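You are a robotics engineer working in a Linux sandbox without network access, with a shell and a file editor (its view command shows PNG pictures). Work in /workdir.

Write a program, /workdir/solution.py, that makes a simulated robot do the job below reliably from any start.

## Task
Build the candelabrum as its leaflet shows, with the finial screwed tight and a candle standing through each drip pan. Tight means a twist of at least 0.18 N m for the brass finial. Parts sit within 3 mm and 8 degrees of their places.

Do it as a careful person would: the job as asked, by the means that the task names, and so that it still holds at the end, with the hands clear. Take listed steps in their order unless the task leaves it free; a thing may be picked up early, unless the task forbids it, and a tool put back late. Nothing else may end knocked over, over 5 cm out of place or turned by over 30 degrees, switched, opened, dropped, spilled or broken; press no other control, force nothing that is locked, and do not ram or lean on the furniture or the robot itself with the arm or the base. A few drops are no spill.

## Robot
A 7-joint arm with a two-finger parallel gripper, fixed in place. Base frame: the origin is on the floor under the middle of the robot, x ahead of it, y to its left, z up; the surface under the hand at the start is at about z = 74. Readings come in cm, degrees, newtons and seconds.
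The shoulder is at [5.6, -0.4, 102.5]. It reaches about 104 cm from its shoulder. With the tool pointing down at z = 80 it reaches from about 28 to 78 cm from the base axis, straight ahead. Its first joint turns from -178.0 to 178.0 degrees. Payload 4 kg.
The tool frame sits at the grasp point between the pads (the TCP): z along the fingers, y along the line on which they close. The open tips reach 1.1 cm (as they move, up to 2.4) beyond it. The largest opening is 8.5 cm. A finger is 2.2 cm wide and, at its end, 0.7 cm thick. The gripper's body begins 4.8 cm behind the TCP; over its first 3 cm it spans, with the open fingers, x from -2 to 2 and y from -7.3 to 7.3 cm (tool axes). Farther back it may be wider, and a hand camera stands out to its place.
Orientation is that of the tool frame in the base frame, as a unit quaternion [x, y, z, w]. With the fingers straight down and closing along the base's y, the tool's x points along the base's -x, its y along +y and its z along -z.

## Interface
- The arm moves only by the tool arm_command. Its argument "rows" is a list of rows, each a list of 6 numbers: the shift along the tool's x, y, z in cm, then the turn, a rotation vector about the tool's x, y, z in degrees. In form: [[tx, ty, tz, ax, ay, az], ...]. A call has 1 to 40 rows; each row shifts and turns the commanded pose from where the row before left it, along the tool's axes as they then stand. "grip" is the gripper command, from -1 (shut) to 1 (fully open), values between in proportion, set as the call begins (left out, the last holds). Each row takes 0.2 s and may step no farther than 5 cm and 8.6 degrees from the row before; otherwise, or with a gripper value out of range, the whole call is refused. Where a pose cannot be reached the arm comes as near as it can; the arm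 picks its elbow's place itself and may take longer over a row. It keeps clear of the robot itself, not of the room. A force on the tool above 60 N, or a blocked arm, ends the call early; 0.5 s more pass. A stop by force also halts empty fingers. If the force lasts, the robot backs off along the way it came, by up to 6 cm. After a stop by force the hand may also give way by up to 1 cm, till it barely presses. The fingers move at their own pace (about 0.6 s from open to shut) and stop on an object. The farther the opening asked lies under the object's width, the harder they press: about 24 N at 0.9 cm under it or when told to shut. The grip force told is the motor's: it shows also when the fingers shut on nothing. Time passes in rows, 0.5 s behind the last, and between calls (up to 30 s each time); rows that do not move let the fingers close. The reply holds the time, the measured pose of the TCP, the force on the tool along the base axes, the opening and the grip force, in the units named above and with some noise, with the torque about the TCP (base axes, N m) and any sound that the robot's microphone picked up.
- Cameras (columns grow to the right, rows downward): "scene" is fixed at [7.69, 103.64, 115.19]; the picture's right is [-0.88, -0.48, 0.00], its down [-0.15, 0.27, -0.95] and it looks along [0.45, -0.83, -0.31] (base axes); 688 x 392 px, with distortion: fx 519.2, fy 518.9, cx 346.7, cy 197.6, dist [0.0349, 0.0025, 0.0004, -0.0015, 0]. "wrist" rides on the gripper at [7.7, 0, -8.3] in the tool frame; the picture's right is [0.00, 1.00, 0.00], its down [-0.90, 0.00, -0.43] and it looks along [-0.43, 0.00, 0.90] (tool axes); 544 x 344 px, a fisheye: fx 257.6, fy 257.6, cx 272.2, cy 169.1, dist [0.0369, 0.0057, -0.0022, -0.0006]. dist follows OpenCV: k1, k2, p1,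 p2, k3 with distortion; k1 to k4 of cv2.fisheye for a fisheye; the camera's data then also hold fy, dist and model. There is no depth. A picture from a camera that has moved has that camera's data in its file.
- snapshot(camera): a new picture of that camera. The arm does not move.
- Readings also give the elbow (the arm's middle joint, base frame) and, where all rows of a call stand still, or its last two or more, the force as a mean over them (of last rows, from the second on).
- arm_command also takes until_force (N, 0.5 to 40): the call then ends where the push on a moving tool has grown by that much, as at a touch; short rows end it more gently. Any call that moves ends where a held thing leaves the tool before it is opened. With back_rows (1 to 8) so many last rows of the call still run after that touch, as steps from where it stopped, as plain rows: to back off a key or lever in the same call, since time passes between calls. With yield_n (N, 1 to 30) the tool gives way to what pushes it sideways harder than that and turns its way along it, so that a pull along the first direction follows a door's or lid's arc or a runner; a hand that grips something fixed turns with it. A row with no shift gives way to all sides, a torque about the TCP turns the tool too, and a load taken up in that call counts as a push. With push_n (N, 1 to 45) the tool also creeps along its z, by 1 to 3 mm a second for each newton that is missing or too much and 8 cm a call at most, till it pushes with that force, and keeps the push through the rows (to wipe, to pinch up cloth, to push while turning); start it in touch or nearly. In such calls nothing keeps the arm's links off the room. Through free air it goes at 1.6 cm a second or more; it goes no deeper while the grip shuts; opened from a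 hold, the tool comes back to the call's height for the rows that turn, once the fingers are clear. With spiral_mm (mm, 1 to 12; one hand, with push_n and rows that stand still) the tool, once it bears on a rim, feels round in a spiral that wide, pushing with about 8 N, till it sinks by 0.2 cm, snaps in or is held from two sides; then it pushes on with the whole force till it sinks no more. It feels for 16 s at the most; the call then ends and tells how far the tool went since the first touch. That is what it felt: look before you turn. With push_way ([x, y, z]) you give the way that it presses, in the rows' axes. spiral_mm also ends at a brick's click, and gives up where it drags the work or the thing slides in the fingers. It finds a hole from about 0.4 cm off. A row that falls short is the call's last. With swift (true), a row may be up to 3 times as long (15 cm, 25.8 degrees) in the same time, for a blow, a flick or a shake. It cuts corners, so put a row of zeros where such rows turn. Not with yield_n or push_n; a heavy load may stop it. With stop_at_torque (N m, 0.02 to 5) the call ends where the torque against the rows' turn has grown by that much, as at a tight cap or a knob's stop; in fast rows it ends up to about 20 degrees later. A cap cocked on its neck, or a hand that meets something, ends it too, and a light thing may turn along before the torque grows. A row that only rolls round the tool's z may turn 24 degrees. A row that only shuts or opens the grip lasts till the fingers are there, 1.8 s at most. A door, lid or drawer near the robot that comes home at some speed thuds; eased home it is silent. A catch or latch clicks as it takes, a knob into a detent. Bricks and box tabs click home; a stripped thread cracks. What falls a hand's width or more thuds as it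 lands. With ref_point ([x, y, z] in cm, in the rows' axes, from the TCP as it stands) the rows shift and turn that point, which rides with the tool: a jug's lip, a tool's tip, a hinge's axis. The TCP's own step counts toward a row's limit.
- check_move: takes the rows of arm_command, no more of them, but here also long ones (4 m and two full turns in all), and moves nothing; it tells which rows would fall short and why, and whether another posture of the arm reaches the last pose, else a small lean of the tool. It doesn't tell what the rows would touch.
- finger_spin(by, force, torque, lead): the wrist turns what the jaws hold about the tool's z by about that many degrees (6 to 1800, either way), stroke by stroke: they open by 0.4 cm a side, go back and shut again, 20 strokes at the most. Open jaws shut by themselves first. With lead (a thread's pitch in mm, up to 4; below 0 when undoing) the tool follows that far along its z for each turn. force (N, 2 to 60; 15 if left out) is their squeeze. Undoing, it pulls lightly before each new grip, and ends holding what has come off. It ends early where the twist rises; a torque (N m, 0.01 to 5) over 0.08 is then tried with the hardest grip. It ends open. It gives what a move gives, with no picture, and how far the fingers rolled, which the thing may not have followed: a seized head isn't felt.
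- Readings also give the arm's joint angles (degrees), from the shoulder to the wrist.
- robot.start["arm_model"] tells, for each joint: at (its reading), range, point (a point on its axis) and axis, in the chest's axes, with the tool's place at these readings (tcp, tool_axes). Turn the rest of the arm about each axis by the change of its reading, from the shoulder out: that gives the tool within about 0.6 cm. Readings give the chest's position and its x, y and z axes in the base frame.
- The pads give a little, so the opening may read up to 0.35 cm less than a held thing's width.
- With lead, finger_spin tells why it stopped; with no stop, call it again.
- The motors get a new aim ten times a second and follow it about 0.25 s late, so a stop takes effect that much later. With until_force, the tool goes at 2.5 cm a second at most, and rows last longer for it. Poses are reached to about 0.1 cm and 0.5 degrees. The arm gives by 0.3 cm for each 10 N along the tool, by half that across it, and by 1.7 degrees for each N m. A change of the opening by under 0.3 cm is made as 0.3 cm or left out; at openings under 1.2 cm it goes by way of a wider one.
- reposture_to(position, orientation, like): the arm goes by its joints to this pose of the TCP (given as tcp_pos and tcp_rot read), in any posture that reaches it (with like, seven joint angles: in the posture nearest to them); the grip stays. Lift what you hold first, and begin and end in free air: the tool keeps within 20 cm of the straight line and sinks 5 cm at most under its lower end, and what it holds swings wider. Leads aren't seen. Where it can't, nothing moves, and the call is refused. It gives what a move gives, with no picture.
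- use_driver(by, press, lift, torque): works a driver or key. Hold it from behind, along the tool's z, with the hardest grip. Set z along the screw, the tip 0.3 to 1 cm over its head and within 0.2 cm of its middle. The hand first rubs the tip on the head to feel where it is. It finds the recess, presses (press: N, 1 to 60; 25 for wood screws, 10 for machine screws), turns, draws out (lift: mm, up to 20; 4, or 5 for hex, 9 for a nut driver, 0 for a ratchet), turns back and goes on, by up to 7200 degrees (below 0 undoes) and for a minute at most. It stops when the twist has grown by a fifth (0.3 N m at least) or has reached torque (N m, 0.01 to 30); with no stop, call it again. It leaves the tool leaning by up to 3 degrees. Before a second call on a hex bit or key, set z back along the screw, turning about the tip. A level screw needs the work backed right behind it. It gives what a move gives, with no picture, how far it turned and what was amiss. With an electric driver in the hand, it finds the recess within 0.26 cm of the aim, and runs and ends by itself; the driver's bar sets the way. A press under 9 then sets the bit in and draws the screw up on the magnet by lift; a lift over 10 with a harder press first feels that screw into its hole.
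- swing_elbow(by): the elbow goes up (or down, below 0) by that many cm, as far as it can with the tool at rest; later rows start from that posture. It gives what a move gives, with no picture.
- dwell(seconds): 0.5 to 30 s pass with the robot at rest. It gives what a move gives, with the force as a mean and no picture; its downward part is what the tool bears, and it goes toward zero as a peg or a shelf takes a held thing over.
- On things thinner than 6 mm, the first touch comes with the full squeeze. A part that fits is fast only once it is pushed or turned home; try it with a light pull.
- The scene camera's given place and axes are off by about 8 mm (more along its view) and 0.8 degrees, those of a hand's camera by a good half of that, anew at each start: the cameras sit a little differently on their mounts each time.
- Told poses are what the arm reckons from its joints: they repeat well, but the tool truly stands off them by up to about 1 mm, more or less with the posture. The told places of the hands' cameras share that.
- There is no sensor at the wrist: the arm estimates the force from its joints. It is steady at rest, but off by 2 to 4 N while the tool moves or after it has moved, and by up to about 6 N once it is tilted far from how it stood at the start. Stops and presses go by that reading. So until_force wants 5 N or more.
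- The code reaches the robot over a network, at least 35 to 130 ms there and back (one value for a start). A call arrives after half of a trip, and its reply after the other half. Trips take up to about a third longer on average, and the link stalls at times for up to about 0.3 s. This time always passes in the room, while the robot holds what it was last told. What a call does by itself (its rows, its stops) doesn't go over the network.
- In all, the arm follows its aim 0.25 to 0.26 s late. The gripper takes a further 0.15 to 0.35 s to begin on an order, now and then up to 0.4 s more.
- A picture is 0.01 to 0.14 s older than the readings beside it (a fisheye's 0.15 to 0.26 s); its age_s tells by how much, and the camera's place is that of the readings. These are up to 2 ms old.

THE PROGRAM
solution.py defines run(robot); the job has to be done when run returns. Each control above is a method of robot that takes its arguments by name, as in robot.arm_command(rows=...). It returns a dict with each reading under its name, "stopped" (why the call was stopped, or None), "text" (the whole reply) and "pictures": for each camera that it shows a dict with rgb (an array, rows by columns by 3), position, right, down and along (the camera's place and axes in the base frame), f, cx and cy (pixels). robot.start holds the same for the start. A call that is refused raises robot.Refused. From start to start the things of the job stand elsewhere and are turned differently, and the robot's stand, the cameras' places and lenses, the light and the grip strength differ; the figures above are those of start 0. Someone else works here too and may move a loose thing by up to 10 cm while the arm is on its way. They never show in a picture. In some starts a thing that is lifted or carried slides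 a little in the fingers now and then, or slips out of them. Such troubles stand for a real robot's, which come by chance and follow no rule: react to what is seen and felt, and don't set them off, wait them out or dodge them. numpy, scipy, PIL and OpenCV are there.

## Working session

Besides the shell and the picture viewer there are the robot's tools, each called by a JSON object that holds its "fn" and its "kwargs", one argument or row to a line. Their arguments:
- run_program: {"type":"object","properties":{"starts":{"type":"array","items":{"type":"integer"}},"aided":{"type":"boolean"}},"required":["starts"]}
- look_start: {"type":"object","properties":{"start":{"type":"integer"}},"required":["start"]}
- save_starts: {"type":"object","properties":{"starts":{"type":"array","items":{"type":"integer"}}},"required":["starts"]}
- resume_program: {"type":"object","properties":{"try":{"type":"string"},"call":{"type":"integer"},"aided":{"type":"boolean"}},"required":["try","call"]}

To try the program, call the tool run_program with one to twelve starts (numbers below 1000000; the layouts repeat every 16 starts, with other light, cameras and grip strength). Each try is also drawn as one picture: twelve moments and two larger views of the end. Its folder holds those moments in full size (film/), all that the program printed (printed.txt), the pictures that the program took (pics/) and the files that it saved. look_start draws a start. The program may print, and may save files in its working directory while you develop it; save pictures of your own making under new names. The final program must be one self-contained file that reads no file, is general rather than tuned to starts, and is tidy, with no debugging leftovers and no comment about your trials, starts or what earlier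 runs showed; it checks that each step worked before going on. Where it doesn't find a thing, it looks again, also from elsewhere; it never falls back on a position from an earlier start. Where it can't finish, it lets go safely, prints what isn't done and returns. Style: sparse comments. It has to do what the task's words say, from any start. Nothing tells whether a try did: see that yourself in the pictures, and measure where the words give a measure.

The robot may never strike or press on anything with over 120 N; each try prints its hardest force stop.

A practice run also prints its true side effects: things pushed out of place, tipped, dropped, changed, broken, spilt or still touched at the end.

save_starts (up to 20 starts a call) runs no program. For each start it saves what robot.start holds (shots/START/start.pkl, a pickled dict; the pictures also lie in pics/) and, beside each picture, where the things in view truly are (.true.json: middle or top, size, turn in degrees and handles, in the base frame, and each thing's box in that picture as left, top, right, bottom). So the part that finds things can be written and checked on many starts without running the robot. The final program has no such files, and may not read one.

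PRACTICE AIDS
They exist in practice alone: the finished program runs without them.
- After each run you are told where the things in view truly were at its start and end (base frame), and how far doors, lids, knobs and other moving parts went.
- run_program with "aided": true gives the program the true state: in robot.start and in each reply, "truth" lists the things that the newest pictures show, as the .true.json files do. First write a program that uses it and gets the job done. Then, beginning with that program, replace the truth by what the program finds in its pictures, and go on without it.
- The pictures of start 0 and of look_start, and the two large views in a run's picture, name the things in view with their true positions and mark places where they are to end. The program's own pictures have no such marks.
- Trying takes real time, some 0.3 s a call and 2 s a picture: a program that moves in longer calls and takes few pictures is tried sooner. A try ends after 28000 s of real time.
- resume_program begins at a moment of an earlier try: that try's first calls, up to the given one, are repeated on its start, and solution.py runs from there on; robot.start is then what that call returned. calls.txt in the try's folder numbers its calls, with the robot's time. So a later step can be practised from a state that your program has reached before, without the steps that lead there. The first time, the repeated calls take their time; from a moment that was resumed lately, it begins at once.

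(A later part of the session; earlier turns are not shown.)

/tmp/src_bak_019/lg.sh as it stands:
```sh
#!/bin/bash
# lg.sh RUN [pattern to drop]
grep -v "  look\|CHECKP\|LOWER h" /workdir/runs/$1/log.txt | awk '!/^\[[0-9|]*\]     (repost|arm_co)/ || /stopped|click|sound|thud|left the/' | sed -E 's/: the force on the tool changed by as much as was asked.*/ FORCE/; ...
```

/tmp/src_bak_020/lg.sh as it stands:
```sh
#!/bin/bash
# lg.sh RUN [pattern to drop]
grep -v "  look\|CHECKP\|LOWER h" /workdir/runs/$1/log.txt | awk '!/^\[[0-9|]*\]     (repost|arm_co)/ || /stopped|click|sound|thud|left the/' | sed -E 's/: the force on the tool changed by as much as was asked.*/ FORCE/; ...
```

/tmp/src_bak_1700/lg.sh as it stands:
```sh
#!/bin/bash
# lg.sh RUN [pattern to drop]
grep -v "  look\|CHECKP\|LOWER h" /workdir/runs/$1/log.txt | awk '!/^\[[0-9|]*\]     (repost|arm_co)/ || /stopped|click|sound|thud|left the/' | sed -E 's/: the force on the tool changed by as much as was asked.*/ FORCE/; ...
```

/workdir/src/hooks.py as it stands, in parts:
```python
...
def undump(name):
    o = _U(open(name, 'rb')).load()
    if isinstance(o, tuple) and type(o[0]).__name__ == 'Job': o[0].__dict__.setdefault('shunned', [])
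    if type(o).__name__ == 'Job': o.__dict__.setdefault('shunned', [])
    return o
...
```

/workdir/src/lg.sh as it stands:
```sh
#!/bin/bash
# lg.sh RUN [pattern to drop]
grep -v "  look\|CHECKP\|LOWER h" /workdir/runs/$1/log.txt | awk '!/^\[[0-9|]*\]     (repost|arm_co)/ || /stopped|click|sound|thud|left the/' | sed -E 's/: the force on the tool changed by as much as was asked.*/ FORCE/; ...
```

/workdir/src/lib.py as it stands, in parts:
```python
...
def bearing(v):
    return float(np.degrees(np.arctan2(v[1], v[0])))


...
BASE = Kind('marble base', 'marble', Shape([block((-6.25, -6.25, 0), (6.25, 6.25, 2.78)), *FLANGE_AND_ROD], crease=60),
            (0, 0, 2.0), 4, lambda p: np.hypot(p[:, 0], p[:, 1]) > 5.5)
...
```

{"fn": "run_program", "kwargs": {
  "starts": [23,30,32,38,42,43,45,47]
}}

```text
start 23: the program ran to its end; ended at 1442 s after 707 calls; force stops 0; side effects: none; picture: runs/021_start23/film.png
truly, at the start (base frame, cm): marble base middle [49.0, 42.5, 83.7], turned -135.0 degrees; blue glass stem middle [56.8, 27.8, 77.3], turned -132.0 degrees; brass arm hub middle [59.8, 9.8, 75.6], turned -14.0 degrees; blue glass crown middle [62.8, 38.0, 76.0], turned -46.0 degrees; brass candle arm middle [4.9, 58.9, 76.7], turned -63.0 degrees; glass drip pan middle [84.6, 27.3, 75.0], turned -175.0 degrees; short yellow candle middle [22.5, 54.4, 80.7], turned -31.0 degrees; brass candle arm middle [15.4, 65.7, 78.5], turned -31.0 degrees; glass drip pan middle [69.3, 32.1, 75.0], turned 34.0 degrees; short yellow candle middle [25.6, 59.5, 80.7], turned -31.0 degrees; brass candle arm middle [38.8, 52.1, 75.1], turned 108.0 degrees; glass drip pan middle [83.7, 48.9, 75.0], turned 169.0 degrees; short yellow candle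 middle [28.7, 64.7, 80.7], turned -31.0 degrees; brass candle arm middle [28.5, 41.2, 75.1], turned -6.0 degrees; glass drip pan middle [57.8, 52.1, 75.0], turned 160.0 degrees; short yellow candle middle [31.8, 69.8, 80.7], turned -31.0 degrees
truly, at the end (base frame, cm): marble base middle [49.0, 42.5, 83.7], turned -135.0 degrees; blue glass stem middle [49.1, 42.5, 81.7], turned -93.0 degrees; brass arm hub middle [49.0, 42.5, 86.6], turned 46.0 degrees; blue glass crown middle [49.0, 42.5, 90.2], turned -29.0 degrees; brass candle arm middle [44.4, 47.1, 88.7], turned 136.0 degrees; glass drip pan middle [56.2, 49.8, 91.9], turned -139.0 degrees; short yellow candle middle [56.5, 35.2, 94.9], turned -90.0 degrees; brass candle arm middle [53.6, 47.1, 88.7], turned 46.0 degrees; glass drip pan middle [56.5, 35.3, 91.9], turned 70.0 degrees; short yellow candle middle [41.6, 49.8, 94.9], turned -40.0 degrees; brass candle arm middle [53.7, 37.9, 88.7], turned -44.0 degrees; glass drip pan middle [41.9, 35.1, 91.9], turned -102.0 degrees; short yellow candle middle [41.8, 35.1, 95.0], turned -83.0 degrees; brass candle arm middle [44.5, 37.8, 88.7], turned -134.0 degrees; glass drip pan middle [41.7, 49.8, 91.9], turned -137.0 degrees; short yellow candle middle [56.3, 49.9, 95.0], turned -62.0 degrees
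riders 16 troubles 1 cpu 191 rss 314

start 30: the program ran to its end; ended at 1362 s after 655 calls; force stops 0; side effects: none; picture: runs/021_start30/film.png
truly, at the start (base frame, cm): marble base middle [61.2, 11.8, 83.7], turned -93.0 degrees; blue glass stem middle [42.7, 17.3, 77.3], turned 86.0 degrees; brass arm hub middle [58.7, -13.8, 75.6], turned -105.0 degrees; blue glass crown middle [46.0, 4.8, 76.0], turned 160.0 degrees; brass candle arm middle [50.6, 53.4, 75.5], turned -14.0 degrees; glass drip pan middle [65.8, -4.1, 75.0], turned 126.0 degrees; short yellow candle middle [52.2, 41.0, 80.7], turned -107.0 degrees; brass candle arm middle [63.0, 45.1, 77.5], turned 149.0 degrees; glass drip pan middle [56.7, -4.6, 75.0], turned -167.0 degrees; short yellow candle middle [57.9, 39.3, 80.7], turned -107.0 degrees; brass candle arm middle [58.5, 28.2, 76.7], turned -78.0 degrees; glass drip pan middle [81.0, -21.8, 75.0], turned 134.0 degrees; short yellow candle middle [63.7, 37.6, 80.7], turned -107.0 degrees; brass candle arm middle [74.0, 20.0, 76.7], turned -75.0 degrees; glass drip pan middle [73.3, 5.8, 75.0], turned 140.0 degrees; short yellow candle middle [69.4, 35.9, 80.7], turned -107.0 degrees
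truly, at the end (base frame, cm): marble base middle [61.2, 11.8, 83.7], turned -93.0 degrees; blue glass stem middle [61.2, 11.7, 81.7], turned 98.0 degrees; brass arm hub middle [61.2, 11.7, 86.6], turned -92.0 degrees; blue glass crown middle [61.1, 11.7, 90.2], turned -169.0 degrees; brass candle arm middle [54.6, 12.0, 88.7], turned 178.0 degrees; glass drip pan middle [60.8, 1.4, 91.9], turned 133.0 degrees; short yellow candle middle [50.7, 12.1, 94.9], turned -120.0 degrees; brass candle arm middle [61.4, 18.3, 88.7], turned 88.0 degrees; glass drip pan middle [71.4, 11.3, 91.9], turned 169.0 degrees; short yellow candle middle [61.6, 22.1, 95.0], turned -130.0 degrees; brass candle arm middle [60.9, 5.2, 88.7], turned -92.0 degrees; glass drip pan middle [61.6, 22.0, 91.9], turned -159.0 degrees; short yellow candle middle [71.5, 11.3, 95.0], turned -129.0 degrees; brass candle arm middle [67.7, 11.5, 88.7], turned -2.0 degrees; glass drip pan middle [50.8, 12.2, 91.9], turned -154.0 degrees; short yellow candle middle [60.8, 1.3, 95.0], turned -168.0 degrees
riders 16 troubles 1 cpu 203 rss 315

start 32: the program ran to its end; ended at 1508 s after 750 calls; force stops 0; side effects: none; picture: runs/021_start32/film.png
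truly, at the start (base frame, cm): marble base middle [55.5, 16.6, 83.7], turned -90.0 degrees; blue glass stem middle [63.1, -18.8, 77.3], turned 125.0 degrees; brass arm hub middle [62.3, 2.8, 75.6], turned -15.0 degrees; blue glass crown middle [38.8, -17.3, 76.0], turned -26.0 degrees; brass candle arm middle [53.8, 30.6, 75.1], turned 133.0 degrees; glass drip pan middle [51.6, 0.1, 75.0], turned 146.0 degrees; short yellow candle middle [45.2, 40.7, 80.7], turned -80.0 degrees; brass candle arm middle [37.0, 51.6, 77.0], turned 159.0 degrees; glass drip pan middle [39.9, 19.1, 75.0], turned 4.0 degrees; short yellow candle middle [51.1, 41.8, 80.7], turned -80.0 degrees; brass candle arm middle [65.3, 57.5, 77.0], turned 53.0 degrees; glass drip pan middle [42.7, 10.0, 75.0], turned 31.0 degrees; short yellow candle middle [57.0, 42.8, 80.7], turned -80.0 degrees; brass candle arm middle [71.6, 39.0, 76.7], turned 104.0 degrees; glass drip pan middle [73.1, -16.1, 75.0], turned 117.0 degrees; short yellow candle middle [62.9, 43.9, 80.7], turned -80.0 degrees
truly, at the end (base frame, cm): marble base middle [55.5, 16.6, 83.7], turned -90.0 degrees; blue glass stem middle [55.6, 16.5, 81.7], turned 163.0 degrees; brass arm hub middle [55.5, 16.6, 86.6], turned 1.0 degrees; blue glass crown middle [55.6, 16.6, 90.2], turned 60.0 degrees; brass candle arm middle [49.0, 16.5, 88.7], turned -179.0 degrees; glass drip pan middle [55.3, 26.9, 91.9], turned 156.0 degrees; short yellow candle middle [65.9, 16.7, 95.0], turned -112.0 degrees; brass candle arm middle [55.4, 23.1, 88.7], turned 91.0 degrees; glass drip pan middle [65.8, 16.7, 91.9], turned 27.0 degrees; short yellow candle middle [55.3, 27.0, 95.0], turned -101.0 degrees; brass candle arm middle [62.1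, 16.7, 88.7], turned 1.0 degrees; glass drip pan middle [55.7, 6.2, 91.9], turned 78.0 degrees; short yellow candle middle [55.8, 6.2, 94.9], turned -93.0 degrees; brass candle arm middle [55.6, 10.1, 88.7], turned -89.0 degrees; glass drip pan middle [45.2, 16.5, 91.9], turned 152.0 degrees; short yellow candle middle [45.1, 16.4, 94.9], turned -48.0 degrees
riders 16 troubles 2 cpu 218 rss 318

start 38: the program ran to its end; ended at 1365 s after 659 calls; force stops 0; side effects: none; picture: runs/021_start38/film.png
truly, at the start (base frame, cm): marble base middle [15.2, -50.1, 83.7], turned -91.0 degrees; blue glass stem middle [-1.4, -37.0, 77.3], turned -169.0 degrees; brass arm hub middle [15.2, -38.4, 75.6], turned 166.0 degrees; blue glass crown middle [3.1, -46.1, 76.0], turned -8.0 degrees; brass candle arm middle [25.4, -40.9, 75.1], turned -55.0 degrees; glass drip pan middle [0.8, -55.2, 75.0], turned -62.0 degrees; short yellow candle middle [43.4, -37.2, 80.7], turned -178.0 degrees; brass candle arm middle [31.0, -57.9, 75.1], turned -28.0 degrees; glass drip pan middle [-14.3, -32.9, 75.0], turned 7.0 degrees; short yellow candle middle [43.7, -43.2, 80.7], turned -178.0 degrees; brass candle arm middle [54.1, -40.9, 77.5], turned 146.0 degrees; glass drip pan middle [-14.7, -48.9, 75.0], turned 111.0 degrees; short yellow candle middle [43.9, -49.1, 80.7], turned -178.0 degrees; brass candle arm middle [53.3, -58.1, 77.3], turned 58.0 degrees; glass drip pan middle [-16.1, -65.0, 75.0], turned 39.0 degrees; short yellow candle middle [44.1, -55.1, 80.7], turned -178.0 degrees
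truly, at the end (base frame, cm): marble base middle [15.2, -50.1, 83.7], turned -91.0 degrees; blue glass stem middle [15.2, -50.1, 81.7], turned -152.0 degrees; brass arm hub middle [15.2, -50.1, 86.6], turned 179.0 degrees; blue glass crown middle [15.2, -50.1, 90.2], turned -20.0 degrees; brass candle arm middle [15.2, -43.6, 88.7], turned 89.0 degrees; glass drip pan middle [25.6, -50.1, 91.9], turned -10.0 degrees; short yellow candle middle [15.2, -60.5, 94.9], turned 145.0 degrees; brass candle arm middle [15.2, -56.6, 88.7], turned -90.0 degrees; glass drip pan middle [15.2, -39.8, 91.9], turned 50.0 degrees; short yellow candle middle [15.3, -39.8, 95.0], turned 179.0 degrees; brass candle arm middle [8.7, -50.0, 88.7], turned 180.0 degrees; glass drip pan middle [4.9, -50.0, 91.9], turned 119.0 degrees; short yellow candle middle [25.6, -50.1, 95.0], turned 165.0 degrees; brass candle arm middle [21.7, -50.1, 88.7], turned -1.0 degrees; glass drip pan middle [15.2, -60.5, 91.9], turned 75.0 degrees; short yellow candle middle [4.8, -50.0, 95.0], turned 164.0 degrees
riders 16 troubles 0 cpu 208 rss 306

start 42: the program ran to its end; ended at 1506 s after 726 calls; force stops 0; side effects: none; picture: runs/021_start42/film.png
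truly, at the start (base frame, cm): marble base middle [60.0, -11.9, 83.7], turned 175.0 degrees; blue glass stem middle [41.0, 3.4, 77.3], turned 96.0 degrees; brass arm hub middle [66.6, 7.9, 75.6], turned -166.0 degrees; blue glass crown middle [64.4, -27.7, 76.0], turned 111.0 degrees; brass candle arm middle [56.9, 12.9, 76.7], turned -112.0 degrees; glass drip pan middle [41.7, -5.0, 75.0], turned -77.0 degrees; short yellow candle middle [52.2, 22.9, 80.7], turned -92.0 degrees; brass candle arm middle [54.5, 30.9, 75.9], turned -44.0 degrees; glass drip pan middle [40.0, -19.6, 75.0], turned -65.0 degrees; short yellow candle middle [58.2, 22.7, 80.7], turned -92.0 degrees; brass candle arm middle [41.1, 32.6, 76.7], turned 136.0 degrees; glass drip pan middle [76.3, -33.8, 75.0], turned 18.0 degrees; short yellow candle middle [64.2, 22.5, 80.7], turned -92.0 degrees; brass candle arm middle [70.7, 33.2, 77.5], turned -23.0 degrees; glass drip pan middle [54.7, -41.4, 75.0], turned 12.0 degrees; short yellow candle middle [70.2, 22.3, 80.7], turned -92.0 degrees
truly, at the end (base frame, cm): marble base middle [60.0, -11.8, 83.7], turned 175.0 degrees; blue glass stem middle [60.0, -11.8, 81.7], turned 41.0 degrees; brass arm hub middle [60.0, -11.8, 86.6], turned 178.0 degrees; blue glass crown middle [60.1, -11.8, 90.2], turned 155.0 degrees; brass candle arm middle [66.5, -12.1, 88.7], turned -2.0 degrees; glass drip pan middle [41.7, -5.0, 75.0], turned -77.0 degrees; short yellow candle middle [52.2, 22.9, 80.7], turned -92.0 degrees; brass candle arm middle [53.5, -11.6, 88.7], turned 178.0 degrees; glass drip pan middle [40.0, -19.6, 75.0], turned -65.0 degrees; short yellow candle middle [58.2, 22.7, 80.7], turned -92.0 degrees; brass candle arm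 middle [60.3, -5.3, 88.7], turned 88.0 degrees; glass drip pan middle [76.3, -33.8, 75.0], turned 18.0 degrees; short yellow candle middle [64.2, 22.5, 80.7], turned -92.0 degrees; brass candle arm middle [59.8, -18.3, 88.7], turned -92.0 degrees; glass drip pan middle [54.7, -41.4, 75.0], turned 12.0 degrees; short yellow candle middle [70.2, 22.3, 80.7], turned -91.0 degrees
riders 7 troubles 13 cpu 252 rss 321

start 43: the program ran to its end; ended at 1454 s after 710 calls; force stops 0; side effects: none; picture: runs/021_start43/film.png
truly, at the start (base frame, cm): marble base middle [68.8, -13.7, 83.7], turned 174.0 degrees; blue glass stem middle [39.4, -9.4, 77.3], turned -71.0 degrees; brass arm hub middle [56.4, -26.5, 75.6], turned 165.0 degrees; blue glass crown middle [64.8, -43.0, 76.0], turned -147.0 degrees; brass candle arm middle [55.9, -1.0, 76.7], turned -11.0 degrees; glass drip pan middle [43.5, -19.0, 75.0], turned -135.0 degrees; short yellow candle middle [56.4, 7.6, 80.7], turned -96.0 degrees; brass candle arm middle [68.9, 13.8, 77.5], turned -132.0 degrees; glass drip pan middle [81.2, -46.9, 75.0], turned 62.0 degrees; short yellow candle middle [62.4, 7.0, 80.7], turned -96.0 degrees; brass candle arm middle [40.4, 11.9, 75.1], turned -11.0 degrees; glass drip pan middle [41.7, -48.3, 75.0], turned 145.0 degrees; short yellow candle middle [68.3, 6.3, 80.7], turned -96.0 degrees; brass candle arm middle [79.3, 18.0, 77.0], turned 60.0 degrees; glass drip pan middle [53.1, -40.6, 75.0], turned 88.0 degrees; short yellow candle middle [74.3, 5.7, 80.7], turned -96.0 degrees
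truly, at the end (base frame, cm): marble base middle [68.9, -13.7, 83.7], turned 174.0 degrees; blue glass stem middle [68.9, -13.7, 81.7], turned -103.0 degrees; brass arm hub middle [68.8, -13.7, 86.6], turned 86.0 degrees; blue glass crown middle [68.8, -13.7, 90.2], turned -156.0 degrees; brass candle arm middle [68.4, -20.2, 88.7], turned -94.0 degrees; glass drip pan middle [58.6, -12.9, 91.9], turned -93.0 degrees; short yellow candle middle [58.5, -12.9, 94.9], turned -114.0 degrees; brass candle arm middle [75.3, -14.1, 88.7], turned -4.0 degrees; glass drip pan middle [79.1, -14.5, 91.9], turned 61.0 degrees; short yellow candle middle [69.6, -3.3, 95.0], turned -109.0 degrees; brass candle arm middle [62.3, -13.2, 88.7], turned 176.0 degrees; glass drip pan middle [68.0, -24.0, 91.9], turned -177.0 degrees; short yellow candle middle [79.2, -14.4, 94.9], turned -47.0 degrees; brass candle arm middle [69.3, -7.2, 88.7], turned 86.0 degrees; glass drip pan middle [69.6, -3.4, 91.9], turned 113.0 degrees; short yellow candle middle [68.1, -24.1, 95.0], turned -134.0 degrees
riders 16 troubles 0 cpu 180 rss 329

start 45: the program ran to its end; ended at 1805 s after 751 calls; force stops 0; side effects: none; picture: runs/021_start45/film.png
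truly, at the start (base frame, cm): marble base middle [43.6, 6.1, 83.7], turned -173.0 degrees; blue glass stem middle [58.3, 13.7, 77.3], turned -104.0 degrees; brass arm hub middle [71.3, 15.9, 75.6], turned -75.0 degrees; blue glass crown middle [75.2, -21.5, 76.0], turned -17.0 degrees; brass candle arm middle [69.9, 29.8, 75.1], turned -76.0 degrees; glass drip pan middle [44.5, -17.6, 75.0], turned 94.0 degrees; short yellow candle middle [53.3, 40.9, 80.7], turned -98.0 degrees; brass candle arm middle [56.4, 48.2, 75.9], turned -21.0 degrees; glass drip pan middle [46.2, -7.5, 75.0], turned 82.0 degrees; short yellow candle middle [59.2, 40.1, 80.7], turned -98.0 degrees; brass candle arm middle [45.5, 41.5, 76.7], turned -76.0 degrees; glass drip pan middle [56.6, -23.4, 75.0], turned 170.0 degrees; short yellow candle middle [65.1, 39.2, 80.7], turned -98.0 degrees; brass candle arm middle [78.1, 41.8, 76.2], turned 167.0 degrees; glass drip pan middle [67.2, -2.7, 75.0], turned 90.0 degrees; short yellow candle middle [71.1, 38.3, 80.7], turned -98.0 degrees
truly, at the end (base frame, cm): marble base middle [43.6, 6.1, 83.7], turned -173.0 degrees; blue glass stem middle [43.6, 6.1, 81.7], turned -115.0 degrees; brass arm hub middle [43.6, 6.1, 86.6], turned -83.0 degrees; blue glass crown middle [43.6, 6.1, 90.2], turned 56.0 degrees; brass candle arm middle [37.1, 5.3, 88.7], turned -173.0 degrees; glass drip pan middle [53.8, 7.5, 91.9], turned 156.0 degrees; short yellow candle middle [44.8, -4.2, 95.0], turned 158.0 degrees; brass candle arm middle [44.3, -0.4, 88.7], turned -83.0 degrees; glass drip pan middle [33.3, 4.9, 91.9], turned 148.0 degrees; short yellow candle middle [33.3, 4.9, 95.0], turned 161.0 degrees; brass candle arm middle [42.7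, 12.6, 88.7], turned 97.0 degrees; glass drip pan middle [42.2, 16.4, 91.9], turned -154.0 degrees; short yellow candle middle [42.3, 16.4, 95.0], turned -50.0 degrees; brass candle arm middle [50.0, 6.9, 88.7], turned 7.0 degrees; glass drip pan middle [44.8, -4.2, 91.9], turned 134.0 degrees; short yellow candle middle [53.9, 7.4, 94.9], turned -156.0 degrees
riders 16 troubles 1 cpu 234 rss 324

start 47: the program ran to its end; ended at 1670 s after 859 calls; force stops 0; side effects: none; picture: runs/021_start47/film.png
truly, at the start (base frame, cm): marble base middle [55.1, -14.5, 83.7], turned -118.0 degrees; blue glass stem middle [50.3, -39.5, 77.3], turned -78.0 degrees; brass arm hub middle [35.0, -35.3, 75.6], turned 135.0 degrees; blue glass crown middle [72.1, -11.3, 76.0], turned -90.0 degrees; brass candle arm middle [44.4, 13.2, 76.7], turned -84.0 degrees; glass drip pan middle [63.7, -41.4, 75.0], turned -170.0 degrees; short yellow candle middle [50.2, 20.7, 80.7], turned -95.0 degrees; brass candle arm middle [41.6, 41.1, 76.7], turned -90.0 degrees; glass drip pan middle [52.1, -29.0, 75.0], turned -78.0 degrees; short yellow candle middle [56.2, 20.2, 80.7], turned -95.0 degrees; brass candle arm middle [64.7, 12.3, 75.3], turned -65.0 degrees; glass drip pan middle [69.9, -28.6, 75.0], turned -109.0 degrees; short yellow candle middle [62.2, 19.7, 80.7], turned -95.0 degrees; brass candle arm middle [78.9, 34.0, 75.1], turned 125.0 degrees; glass drip pan middle [28.0, -12.6, 75.0], turned 127.0 degrees; short yellow candle middle [68.1, 19.2, 80.7], turned -95.0 degrees
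truly, at the end (base frame, cm): marble base middle [55.1, -14.6, 83.7], turned -118.0 degrees; blue glass stem middle [55.2, -14.6, 81.7], turned -71.0 degrees; brass arm hub middle [55.1, -14.5, 86.6], turned 152.0 degrees; blue glass crown middle [55.2, -14.5, 90.2], turned 61.0 degrees; brass candle arm middle [52.0, -20.3, 88.7], turned -118.0 degrees; glass drip pan middle [60.0, -5.5, 91.9], turned -157.0 degrees; short yellow candle middle [64.3, -19.4, 95.0], turned -140.0 degrees; brass candle arm middle [58.2, -8.8, 88.7], turned 62.0 degrees; glass drip pan middle [46.1, -9.6, 91.9], turned -21.0 degrees; short yellow candle middle [60.0, -5.4, 95.0], turned -145.0 degrees; brass candle arm middle [60.9, -17.6, 88.7], turned -28.0 degrees; glass drip pan middle [64.2, -19.3, 91.9], turned -99.0 degrees; short yellow candle middle [46.0, -9.5, 95.0], turned -129.0 degrees; brass candle arm middle [49.4, -11.4, 88.7], turned 152.0 degrees; glass drip pan middle [50.3, -23.6, 91.9], turned 58.0 degrees; short yellow candle middle [50.2, -23.7, 94.9], turned -137.0 degrees
riders 16 troubles 3 cpu 202 rss 316
```

```bash
cd /workdir/src; for s in 23 30 32 38 43 45 47; do echo "== $s"; W=150 ./lg.sh 021_start$s | grep "TROUBLE\|GONE\|COAX\|NOT SEAT\|DRAG\|CLEAR\|SPARE\|DONE\|SURVEY" | tail -n +3; done; echo == 42;  W=170 ./lg.sh 021_start42 | grep "TROUBLE\|GONE\|COAX\|SEAT\|DRAG\|PLAN\|DONE\|SURVEY\|STOCK"
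```

```text
== 23
[105|45] NOT SEATED hub
[105|45] TROUBLE the hub does not sit right [array([49.09, 42.48, 85. ])]
[704|191] DONE
== 30
[299|124] TROUBLE the fingers missed the finial [array([ 59.85, -24.01, 75.36])]
[653|203] DONE
== 32
[103|43] COAXED rock h -0.02
[143|72] PLAN SPARE arm at [52.43 34.35 75.48] tilt 86 cost 6.9 (pick lean -28 roll 0, o1.6, b11) -> park [29.66 47.46 74.61] tilt 85
[285|109] TROUBLE the arm has slid in the fingers []
[425|130] GONE [array([ 58.93, -13.19, 76.1 ])]
[425|130] TROUBLE something is no longer where it was [array([ 58.93, -13.19, 76.1 ])]
[744|218] DONE
== 38
[372|134] COAXED grope h 0.60
[658|208] DONE
== 43
[66|38] SURVEY 13
[159|59] COAXED rock h -0.00
[709|180] DONE
== 45
[107|71] PLAN SPARE arm at [74.25 41.7 77.21] tilt 39 cost 6.5 (pick lean 37 roll -37, o1.6, b5) -> park [59.9 29.69 76.28] tilt 20
[151|99] PLAN SPARE arm at [59.32 45.52 76.37] tilt 84 cost 5.3 (pick lean 0 roll -0, o0.9, b5) -> park [38.46 61.48 74.61] tilt 85
[302|143] TROUBLE the hand was stopped on its way: stopped in row 3: the held thing left the tool; the commanded pose is now the measured one []
[747|234] DONE
== 47
[257|81] COAXED grope h 2.25
[261|82] TROUBLE the arm does not go home []
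[291|92] SURVEY 0
[411|114] TROUBLE the hand was stopped on its way: stopped in row 6: the held thing left the tool; the commanded pose is now the measured one []
[467|125] GONE [array([ 38.93, -37.93, 76.57])]
[467|125] TROUBLE something is no longer where it was [array([ 38.93, -37.93, 76.57])]
[857|202] DONE
== 42
[0|1] TROUBLE nothing has been seen yet []
[0|1] SURVEY 0
[44|30] STOCK lacking []
[44|33] PLAN stem at [40.84 3.44 77.9 ] tilt 0 cost 1.6 (pick lean 30 roll 0, o1.6, b5) -> GOAL
[75|37] SEATED stem
[75|41] PLAN hub at [66.41 7.93 75.6 ] tilt 0 cost 1.8 (pick lean 30 roll 0, o1.6, b5) -> GOAL
[105|47] COAXED rock h -0.17
[111|48] SEATED hub
[111|52] PLAN finial at [ 70.97 -15.84 75.39] tilt 92 cost 4.4 (pick lean 12 roll 0, o1.6, b5) -> park [ 39.91 -33.31 75.39] tilt 90
[143|75] PLAN SPARE arm at [55.95 27.19 76.28] tilt 84 cost 5.6 (pick lean -0 roll 0, o0.9, b5) -> park [44.43 11.76 74.61] tilt 85
[157|76] TROUBLE the fingers missed the arm [array([55.99, 27.15, 76.19])]
[170|82] STOCK lacking []
[170|97] PLAN SPARE arm at [56.53 27.37 76.2 ] tilt 85 cost 5.4 (pick lean 1 roll -0, o0.9, b5) -> park [44.19 14.12 74.61] tilt 85
[201|104] PLAN arm at [55.31 9.37 77.93] tilt 5 cost 0.1 (pick lean 5 roll -5, o1.6, b5) -> GOAL
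[234|110] SEATED arm
[234|111] PLAN arm at [38.2 35.28 77.92] tilt 5 cost 0.1 (pick lean 5 roll 5, o1.6, b5) -> GOAL
[268|115] SEATED arm
[268|116] PLAN arm at [74.05 31.64 78.81] tilt 4 cost 0.8 (pick lean 21 roll -4, o1.6, b5) -> GOAL
[301|123] SEATED arm
[301|124] PLAN arm at [35.99 11.99 75.52] tilt 85 cost 2.3 (pick lean -45 roll -0, o1.6, b5) -> GOAL
[336|129] SEATED arm
[336|129] PLAN crown at [ 64.14 -27.6 76.6 ] tilt 0 cost 1.2 (pick lean 0 roll -0, o1.6, b5) -> GOAL
[369|133] SEATED crown
[369|133] PLAN finial at [ 39.52 -35.34 75.39] tilt 89 cost 3.9 (pick lean -29 roll -0, o1.6, b5) -> park [ 39.91 -35.51 74. ] tilt 0
[401|135] PLAN finial at [ 39.87 -35.61 76.1 ] tilt 0 cost 0.6 (pick lean 0 roll -0, o1.6, b5) -> GOAL
[427|137] COAXED grope h 0.04
[432|138] TROUBLE the finial does not show on the rod [array([ 60.19, -11.3 , 92.25])]
[433|138] TROUBLE the hand was stopped on its way: stopped in row 5: the held thing left the tool; the commanded pose is now the measured one []
[433|138] SURVEY -5
[463|143] STOCK lacking []
[463|144] PLAN None
[463|147] DRAG finial [ 69.63 -11.4 75.36] [69.84 -9.81 78.87] lean 60 [0. 4. 0.]
[472|148] TROUBLE the finial lay too tight to be grasped [array([69.63, -7.4 , 75.36])]
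[487|150] NOT SEATED finial
[498|154] STOCK lacking []
[498|154] PLAN None
[498|157] DRAG finial [ 69.17 -10.6 75.38] [68.77 -9.57 79.26] lean -40 [3.06 7.39 0. ]
[508|157] TROUBLE the finial lay too tight to be grasped [array([72.23, -3.21, 75.38])]
[523|159] NOT SEATED finial
[534|163] STOCK lacking []
[534|163] PLAN None
[534|165] DRAG finial [ 69.2 -10.63 75.38] [68.87 -8.48 78.79] lean 60 [3.06 7.39 0. ]
[543|165] TROUBLE the finial lay too tight to be grasped [array([72.26, -3.24, 75.38])]
[561|167] NOT SEATED finial
[572|171] STOCK lacking []
[572|171] PLAN None
[572|173] TROUBLE there is no way to grasp the finial [array([ 69.22, -10.61, 75.38])]
[583|175] NOT SEATED finial
[594|179] STOCK lacking []
[594|179] PLAN None
[594|182] TROUBLE there is no way to grasp the finial [array([ 69.13, -10.66, 75.38])]
[605|183] NOT SEATED finial
[616|188] STOCK lacking []
[616|189] PLAN None
[616|192] TROUBLE there is no way to grasp the finial [array([ 69.12, -10.67, 75.39])]
[627|195] NOT SEATED finial
[638|202] STOCK lacking []
[638|202] PLAN None
[638|206] TROUBLE there is no way to grasp the finial [array([ 69.08, -10.67, 75.39])]
[649|209] NOT SEATED finial
[660|215] STOCK lacking []
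[660|215] PLAN None
[660|219] TROUBLE there is no way to grasp the finial [array([ 69.14, -10.68, 75.39])]
[671|222] NOT SEATED finial
[682|228] STOCK lacking []
[682|229] PLAN None
[682|232] TROUBLE there is no way to grasp the finial [array([ 69.24, -10.59, 75.39])]
[693|235] NOT SEATED finial
[704|241] STOCK lacking []
[704|241] PLAN None
[704|245] TROUBLE there is no way to grasp the finial [array([ 69.09, -10.68, 75.39])]
[715|247] NOT SEATED finial
[726|252] STOCK lacking []
```

View /workdir/runs/021_start42/film.png

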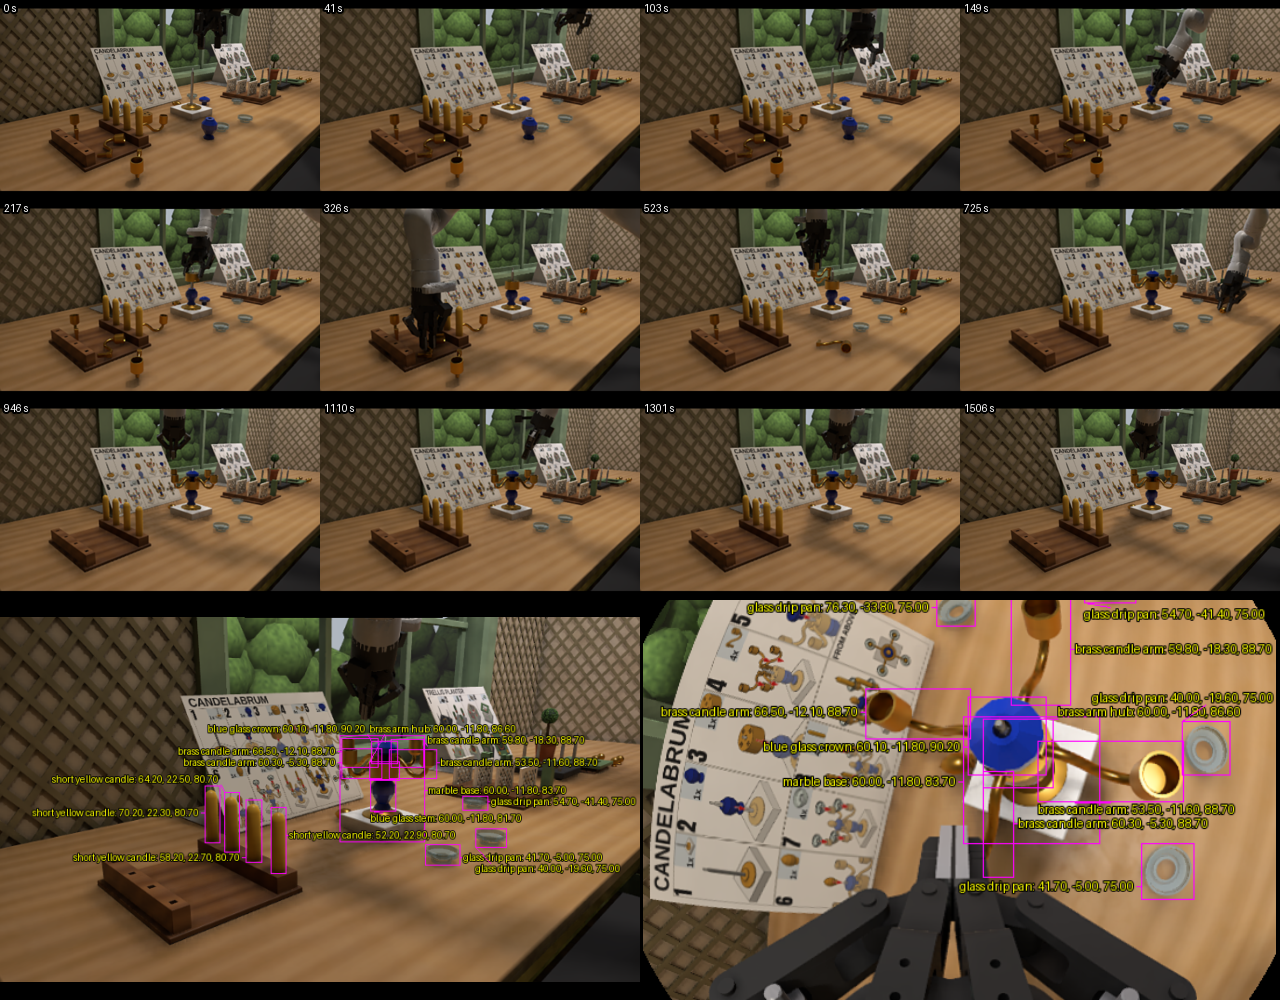

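```bash
cd /workdir/src; awk -F'[][|]' '$2>=401 && $2<=474' ../runs/021_start42/log.txt | grep -v "repost\|CHECKP" | cut -c1-420
```

```text
[401|135]   look 73
[401|135] PLAN finial at [ 39.87 -35.61  76.1 ] tilt 0 cost 0.6 (pick lean 0 roll -0, o1.6, b5) -> GOAL
[402|135]     arm_co {'rows': 8} t760 [ 35.73 -39.52  98.01] F [0.5 1.4 0. ] M [-0.22  0.11 -0.2 ] o 3.97 g 0.1   
[406|135]     arm_co {'rows': 2, 'grip': 0.0235294117647058} t772 [ 39.85 -35.6   98.18] F [-1.5  2.2  0.7] M [-0.46 -0.17  0.18] o 4.35 g 0.0  mean force: [-1.36, 2.29, 0.49] 
[408|135]   look 74
[409|136]     arm_co {'rows': 7} t776 [ 39.93 -35.45  82.07] F [-1.3  2.2  1.2] M [-0.46 -0.02  0.05] o 4.35 g 0.0   
[410|136]     arm_co {'rows': 1} t777 [ 40.02 -35.37  82.22] F [-0.6  2.1  1. ] M [-0.46 -0.02  0.04] o 4.35 g 0.1   
[412|136]   look 75
[413|136]     arm_co {'rows': 2} t779 [ 39.81 -35.34  80.68] F [-0.5 -0.6  2.2] M [0.06 0.06 0.01] o 4.35 g 0.1   
[414|136]     arm_co {'rows': 9, 'until_force': 9} t782 [ 39.78 -35.39  77.18] F [-2.9  1.3  2.4] M [-0.19 -0.27  0.19] o 4.35 g 0.1   
[415|136]     arm_co {'rows': 2, 'grip': -1.0} t783 [ 39.8  -35.38  77.2 ] F [-2.2  1.2  1.8] M [-0.21 -0.3   0.08] o 2.73 g 38.1  mean force: [-2.45, 1.22, 2.0] 
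[416|136]     arm_co {'rows': 2, 'grip': -1.0} t784 [ 39.79 -35.38  77.2 ] F [-2.2  1.2  1.8] M [-0.21 -0.32  0.08] o 2.73 g 37.8  mean force: [-2.18, 1.25, 1.83] 
[417|136]     arm_co {'rows': 3} t785 [ 39.75 -35.33  79.64] F [-1.2  1.4  1.6] M [-0.32 -0.08 -0.08] o 2.73 g 37.3   
[417|136] PICKED moved [-0.03 -0.02  0.06] open 2.73
[417|136] PUT finial [ 60.39 -11.19  92.25] lean -1
[418|136]     arm_co {'rows': 8} t788 [ 39.85 -35.33  99.09] F [-1.7  0.4 -0.1] M [-0.24 -0.29 -0.19] o 2.73 g 37.8   
[421|136]   look 76
[421|136]   held q 0.66 SLID d [-0.19  0.05  0.13] [-0.02  2.9  -0.05] tilt 2.8 
[421|137]   sight base [ 60.26 -11.29  74.  ] yaw 85.3 q 0.18 goal [ 60.26 -11.29  92.25]
[422|137]     arm_co {'rows': 4} t794 [ 60.48 -11.53  98.5 ] F [-2.2  2.1  0.1] M [-0.46 -0.13 -0.03] o 2.73 g 37.6   
[423|137]     arm_co {'rows': 2} t795 [ 60.48 -11.33  97.43] F [-3.   0.6  0.4] M [-0.07 -0.5   0.06] o 2.73 g 37.8   
[424|137]     arm_co {'rows': 1} t796 [ 60.52 -11.52  97.41] F [-1.2  2.3  0.7] M [-0.37 -0.21  0.09] o 2.73 g 37.8   
[425|137]     arm_co {'rows': 1} t797 [ 60.45 -11.44  97.34] F [ 0.5  2.5 -0.1] M [-0.42 -0.04  0.05] o 2.73 g 37.7   
[426|137]     arm_co {'rows': 36, 'until_force': 7} t800 [ 60.49 -11.48  96.61] F [0.  1.6 2.3] M [-0.33  0.01  0.15] o 2.73 g 37.8 stopped in row 12: the force on the tool changed by as much as was asked; the commanded pose now lies on the row's line, as far along as the tool got stopped in row 12: the force on the tool changed by as much as was asked; the commanded pose now lies on the row's line, as far along as t
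[426|137] LOWERED h 1.04
[427|137]     arm_co {'rows': 5, 'push_n': 7, 'push_way': [0.05713736610775842, 0.004450312352669739, 0.9983564073587309], 'spiral_mm': 4} t808 [ 60.92 -11.11  95.61] F [-1.2  1.3  1.6] M [-0.29 -0.21 -0.04] o 2.73 g 37.7 stopped in row 5: it sank and bears again, or is held from two sides; the commanded pose is now the measured one mean force: [-1.11, 1.09, 6.6]|the tool went since the first touch: [0.42, 0.36, -1.0
[427|137] COAXED grope h 0.04
[429|137]   look 77
[429|138]   held q 0.52 SLID d [-0.34  0.05  0.1 ] [ 0.01 -5.48 -0.02] tilt 8.7 
[430|138]     finger {'by': 1080, 'force': 15, 'torque': 0.28, 'lead': 1.25} t832 [ 60.88 -12.04  95.28] F [-4.4  1.3  1.5] M [-0.85 -0.18  0.05] o 0.57 g 36.9 the grip shut on nothing mean force: [-3.4, 0.26, 1.46]|heard: thud|fingers rolled: 140.0|strokes: 2|stopped: the grip shut on nothing 
[432|138]   look 78
[432|138]   seen finial None (q 0.00 off [ 0.   -0.01 -0.01] tilt 0.1) (q 0.00 off [0.01 0.   0.67] tilt 0.1)
[432|138] TROUBLE the finial does not show on the rod [array([ 60.19, -11.3 ,  92.25])]
[433|138]     arm_co {'rows': 6} t835 [ 61.07 -12.11  98.92] F [-0.5  1.7  1.8] M [-0.31  0.06 -0.18] o 0.0 g 23.3 stopped in row 5: the held thing left the tool; the commanded pose is now the measured one stopped in row 5: the held thing left the tool; the commanded pose is now the measured one 
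[433|138] TROUBLE the hand was stopped on its way: stopped in row 5: the held thing left the tool; the commanded pose is now the measured one []
[433|138] SURVEY -5
[436|138]   look 79
[439|138]   look 80
[442|138]   look 81
[445|138]   look 82
[448|138]   look 83
[451|138]   look 84
[454|138]   look 85
[457|138]   look 86
[460|138]   look 87
[463|138]   look 88
[463|143] STOCK lacking []
[463|144] PLAN None
[463|147] DRAG finial [ 69.63 -11.4   75.36] [69.84 -9.81 78.87] lean 60 [0. 4. 0.]
[467|147]   look 89
[468|148]     arm_co {'rows': 2, 'grip': -1.0} t886 [69.57 -7.43 98.11] F [-0.6  0.1  1.9] M [ 0.33 -0.01  0.31] o 0.0 g 23.5  mean force: [-0.65, 0.23, 1.97] 
[469|148]     arm_co {'rows': 7} t888 [70.29 -7.35 81.44] F [0.3 2.7 1. ] M [0.38 0.   0.16] o 0.0 g 23.4   
[470|148]     arm_co {'rows': 8, 'until_force': 9} t891 [69.93 -9.83 79.9 ] F [-0.9  2.8  1.5] M [0.25 0.1  0.4 ] o 0.0 g 23.1   
[471|148]     arm_co {'rows': 20, 'until_force': 6} t895 [69.92 -9.76 78.66] F [-0.6  1.8  2.4] M [0.14 0.14 0.46] o 0.0 g 23.6 stopped in row 18: the force on the tool changed by as much as was asked; the commanded pose now lies on the row's line, as far along as the tool got stopped in row 18: the force on the tool changed by as much as was asked; the commanded pose now lies on the row's line, as far along as the t
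[472|148]     arm_co {'rows': 11, 'push_n': 7, 'push_way': [-0.8673381283447608, 0.000990484346845566, 0.4977183842899178]} t898 [69.91 -5.84 77.34] F [-0.7  1.   2.6] M [0.49 0.06 0.21] o 0.0 g 23.6   
[472|148] TROUBLE the finial lay too tight to be grasped [array([69.63, -7.4 , 75.36])]
[473|148]     arm_co {'rows': 2} t899 [69.89 -5.82 78.35] F [-1.6  0.9 -0.2] M [-0.01 -0.08  0.31] o 0.0 g 23.0   
[474|148]     arm_co {'rows': 3} t900 [70.4  -3.29 79.77] F [-0.6  0.4  0.8] M [ 0.27 -0.05  0.39] o 0.0 g 22.8   
```

```bash
cd /workdir/src; cat > /tmp/g.py <<'E'
import sys
exec(compile(open('/workdir/src/lib.py').read()+open('/workdir/src/hooks.py').read(),'lib','exec'))
run=sys.argv[1]
last=None
for n in range(int(sys.argv[2]),int(sys.argv[3])):
    v,th,truth=undump(f'/workdir/runs/{run}/view_{n:03d}.pkl')
    b=next((p for k,p in th if k is BASE),None)
    if b is not None: print(n,b[:3,3],'yaw %.1f'%bearing(b[:3,0]),'eye',v.eye)
E
python /tmp/g.py 021_start42 64 78; W=170 ./lg.sh 021_start23 | awk -F'[][|]' '($2>=75 && $2<=135)';  W=170 ./lg.sh 021_start47 | awk -F'[][|]' '($2>=215 && $2<=310)'; W=170 ./lg.sh 021_start30 | awk -F'[][|]' '($2>=280 && $2<=335)'
```

```text
64 [ 59.85 -11.83  73.99] yaw 87.9 eye [ 63.62 -35.07 106.72]
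65 [ 59.85 -11.83  73.99] yaw 87.9 eye [ 63.88 -35.08  91.45]
66 [ 59.74 -11.76  73.97] yaw 87.9 eye [ 63.27 -14.97 108.24]
67 [ 59.74 -11.76  73.97] yaw 87.9 eye [ 64.78 -17.42 100.6 ]
68 [ 59.72 -11.73  73.97] yaw 87.9 eye [ 64.7  -17.43 105.53]
69 [ 59.72 -11.73  73.97] yaw 87.9 eye [ 38.89 -49.19 102.73]
70 [ 59.72 -11.73  73.97] yaw 87.9 eye [ 39.13 -49.3   85.45]
71 [ 59.72 -11.73  73.97] yaw 87.9 eye [ 36.04 -39.73 109.45]
72 [ 60.4 -11.2  74. ] yaw 85.2 eye [ 36.06 -39.74  90.6 ]
73 [ 60.4 -11.2  74. ] yaw 85.2 eye [ 32.84 -42.75  90.07]
74 [ 60.4 -11.2  74. ] yaw 85.2 eye [ 39.72 -43.15 107.22]
75 [ 60.4 -11.2  74. ] yaw 85.2 eye [ 39.85 -42.86  91.24]
76 [ 60.26 -11.29  74.  ] yaw 85.3 eye [ 63.63 -14.62 108.06]
77 [ 60.26 -11.29  74.  ] yaw 85.3 eye [ 66.01 -17.4  104.15]
[88|43] PICKED moved [ 0. -0.09 -0.01] open 5.75
[88|43] PUT hub [49.03 42.48 84.99] lean 30
[92|43] held q 0.79 d [0. 0.06 0.01] [-0.04 0.09 0.12] tilt 0.3 
[92|43] sight base [49.09 42.48 74. ] yaw 45.2 q 0.86 goal [49.09 42.48 85. ]
[99|44] arm_co {'rows': 24, 'until_force': 7} t207 [48.76 42.81 87.82] F [-7.7 -1.1 -3. ] M [-0.27 -0.43 0.19] o 5.75 g 30.1 stopped in row 17 FORCE
[99|44] LOWERED h -0.01
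[101|45] held q 0.73 d [-0. 0.06 0.02] [-0.06 0.13 0.15] tilt 0.4 
[105|45] seen hub None (q 0.43 off [-0.01 -0.02 -0.07] tilt 0.1) (q 0.15 off [-0.01 -0.07 0.61] tilt 0.5)
[105|45] NOT SEATED hub
[105|45] TROUBLE the hub does not sit right [array([49.09, 42.48, 85. ])]
[117|47] seen hub -0.13 (q 0.59 off [ 0.02 0.01 -0.13] tilt 0.2) (q 0.41 off [-0.04 -0.04 0.27] tilt 0.2)
[117|47] SEATED hub
[117|47] STOCK lacking []
[117|54] PLAN drip pan at [57.87 52.18 75.2 ] tilt 0 cost 1.4 (pick lean 10 roll -0, o1.6, b5) -> park [58.94 7.02 74. ] tilt 0
[131|55] PICKED moved [0.01 0. 0.09] open 5.60
[131|55] PUT drip pan [58.94 7.02 74. ] lean 10
[135|56] held q 0.63 SLID d [ 0.09 0.05 -0.17] [ 0. -1.6 -0.04] tilt 1.6 
[135|57] sight base [49.1 42.46 74. ] yaw 45.0 q 0.54 goal [58.94 7.02 74. ]
[215|80] held q 0.58 SLID d [-0. 0.05 0.02] [-4.38 -3.71 -0.92] tilt 3.8 
[215|80] sight base [ 55. -14.3 74.02] yaw -28.3 q 0.76 goal [ 56.66 -15.23 88.22]
[220|80] arm_co {'rows': 5, 'until_force': 9} t428 [ 63.23 -20.46 93.25] F [-0.9 0.2 -2.3] M [ 0.04 -0.04 0.01] o 2.88 g 29.8 stopped in row 5 FORCE
[221|80] arm_co {'rows': 9, 'until_force': 7} t429 [ 63.23 -20.45 93.25] F [ 0.5 1.9 -0.4] M [ 0.14 0.03 -0.06] o 2.88 g 29.3 stopped in row 5 FORCE
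[221|80] LOWERED h 2.30
[226|80] arm_co {'rows': 5, 'until_force': 9} t434 [ 63.63 -20.42 93.23] F [-1.8 0.6 -3.6] M [ 0.18 -0.21 -0.22] o 2.88 g 29.5 stopped in row 5 FORCE
[227|80] arm_co {'rows': 9, 'until_force': 7} t436 [ 63.59 -20.44 93.22] F [-2.2 1.5 -1.7] M [ 0.35 -0.07 -0.18] o 2.88 g 29.9 stopped in row 5 FORCE
[227|80] LOWERED h 2.34
[232|81] arm_co {'rows': 5, 'until_force': 9} t441 [ 63.02 -20.49 93.2 ] F [-0.8 0.6 -3.5] M [ 0.31 -0.1 -0.12] o 2.88 g 30.4 stopped in row 5 FORCE
[233|81] arm_co {'rows': 9, 'until_force': 7} t442 [ 62.93 -20.4 93.22] F [-1.7 1.4 -2.3] M [ 0.46 0. -0.23] o 2.88 g 30.1 stopped in row 4 FORCE
[233|81] LOWERED h 2.32
[238|81] arm_co {'rows': 5, 'until_force': 9} t447 [ 63.42 -20.24 93.22] F [ 0.2 1.3 -1.3] M [-0.02 0.18 0.03] o 2.88 g 29.6 stopped in row 4 FORCE
[239|81] arm_co {'rows': 9, 'until_force': 7} t449 [ 63.44 -20.23 93.17] F [-0.1 1.9 0.9] M [ 0.06 0.3 -0.11] o 2.88 g 29.7 stopped in row 5 FORCE
[239|81] LOWERED h 2.30
[244|81] arm_co {'rows': 5, 'until_force': 9} t454 [ 63.16 -20.73 93.08] F [-1. 1.8 -3.2] M [ 0.19 0.04 -0.14] o 2.92 g 29.9 stopped in row 5 FORCE
[245|81] arm_co {'rows': 8, 'until_force': 7} t455 [ 63.17 -20.68 93.11] F [-0.4 2.2 -1.4] M [ 0.3 0.11 -0.29] o 2.92 g 29.8 stopped in row 5 FORCE
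[245|81] LOWERED h 2.24
[250|81] arm_co {'rows': 5, 'until_force': 9} t460 [ 63.11 -20.18 93.22] F [-2.1 1.6 -2. ] M [ 0.14 -0.15 -0.41] o 2.88 g 29.6 stopped in row 4 FORCE
[251|81] arm_co {'rows': 9, 'until_force': 7} t462 [ 63.09 -20.2 93.18] F [-2. 1.9 -1.1] M [ 0.16 0.04 -0.33] o 2.92 g 29.5 stopped in row 6 FORCE
[251|81] LOWERED h 2.31
[256|81] arm_co {'rows': 5, 'until_force': 9} t467 [ 63.42 -20.75 93.08] F [ 1. -0.7 -4.2] M [ 0.6 -0.02 0.17] o 2.92 g 29.4 stopped in row 5 FORCE
[257|81] arm_co {'rows': 8, 'until_force': 7} t468 [ 63.43 -20.74 93.07] F [ 1.2 0.7 -1.8] M [ 0.35 -0.01 0.18] o 2.88 g 29.9 stopped in row 5 FORCE
[257|81] LOWERED h 2.25
[257|81] COAXED grope h 2.25
[259|82] held q 0.62 SLID d [-0.03 0.05 -0.05] [-4.6 -6.52 -1.05] tilt 2.7 
[261|82] TROUBLE the arm does not go home []
[261|82] STOCK lacking []
[261|82] PUT arm [ 33.23 -35.24 76.28] lean -53
[265|84] held q 0.48 d [-0.03 0.05 -0.01] [-1.06 0.01 0.02] tilt 26.4 
[265|84] sight base [ 55. -14.3 74.02] yaw -28.3 q 0.76 goal [ 33.23 -35.24 76.28]
[268|86] held q 0.61 SLID d [ 0.12 0.07 -0.15] [-5.82 -9.22 -1.64] tilt 10.9 
[268|86] sight base [ 55. -14.3 74.02] yaw -28.3 q 0.76 goal [ 33.23 -35.24 76.28]
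[273|86] arm_co {'rows': 36, 'until_force': 7} t493 [ 40.35 -39.59 79.59] F [-2.6 2.6 -0.6] M [-0.24 -0.13 -0.32] o 2.88 g 30.2 stopped in row 11 FORCE
[273|86] LOWERED h 0.14
[291|92] SURVEY 0
[280|121] arm_co {'rows': 24, 'until_force': 7} t544 [61.1 11.66 91.64] F [0.3 0.5 1.2] M [ 0.04 -0.28 0.17] o 5.14 g 24.5 stopped in row 19 FORCE
[280|121] LOWERED h 0.07
[282|122] held q 0.51 d [-0.05 0.05 -0.04] [-0. -0.06 -0.07] tilt 1.1 
[286|123] seen crown -0.07 (q 0.72 off [-0.01 -0.04 -0.07] tilt 0.2) (q 0.14 off [-0. 0.01 0.7 ] tilt 0.1)
[286|123] SEATED crown
[286|123] PLAN finial at [ 59.94 -24.14 75.41] tilt 89 cost 3.7 (pick lean -39 roll 0, o1.6, b5) -> park [ 57.08 -20.74 74. ] tilt 0
[299|124] TROUBLE the fingers missed the finial [array([ 59.85, -24.01, 75.36])]
[313|126] STOCK lacking []
[313|126] PLAN finial at [ 61.44 -16.28 75.38] tilt 90 cost 3.8 (pick lean -40 roll -0, o1.6, b5) -> park [ 57.08 -20.74 74. ] tilt 0
[327|127] PICKED moved [-0.05 0.01 -0.06] open 2.80
[327|127] PUT finial [ 57.08 -20.74 74. ] lean 50
[328|127] REFUSED reposture_to it found no way there; nothing moved
[330|127] REFUSED reposture_to it found no way there; nothing moved
[335|128] held q 0.73 d [-0.01 0.06 0. ] [-0.03 0.06 0.02] tilt 0.3 
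[335|128] sight base [61.05 11.65 73.97] yaw -1.9 q 0.64 goal [ 57.08 -20.74 74. ]
```

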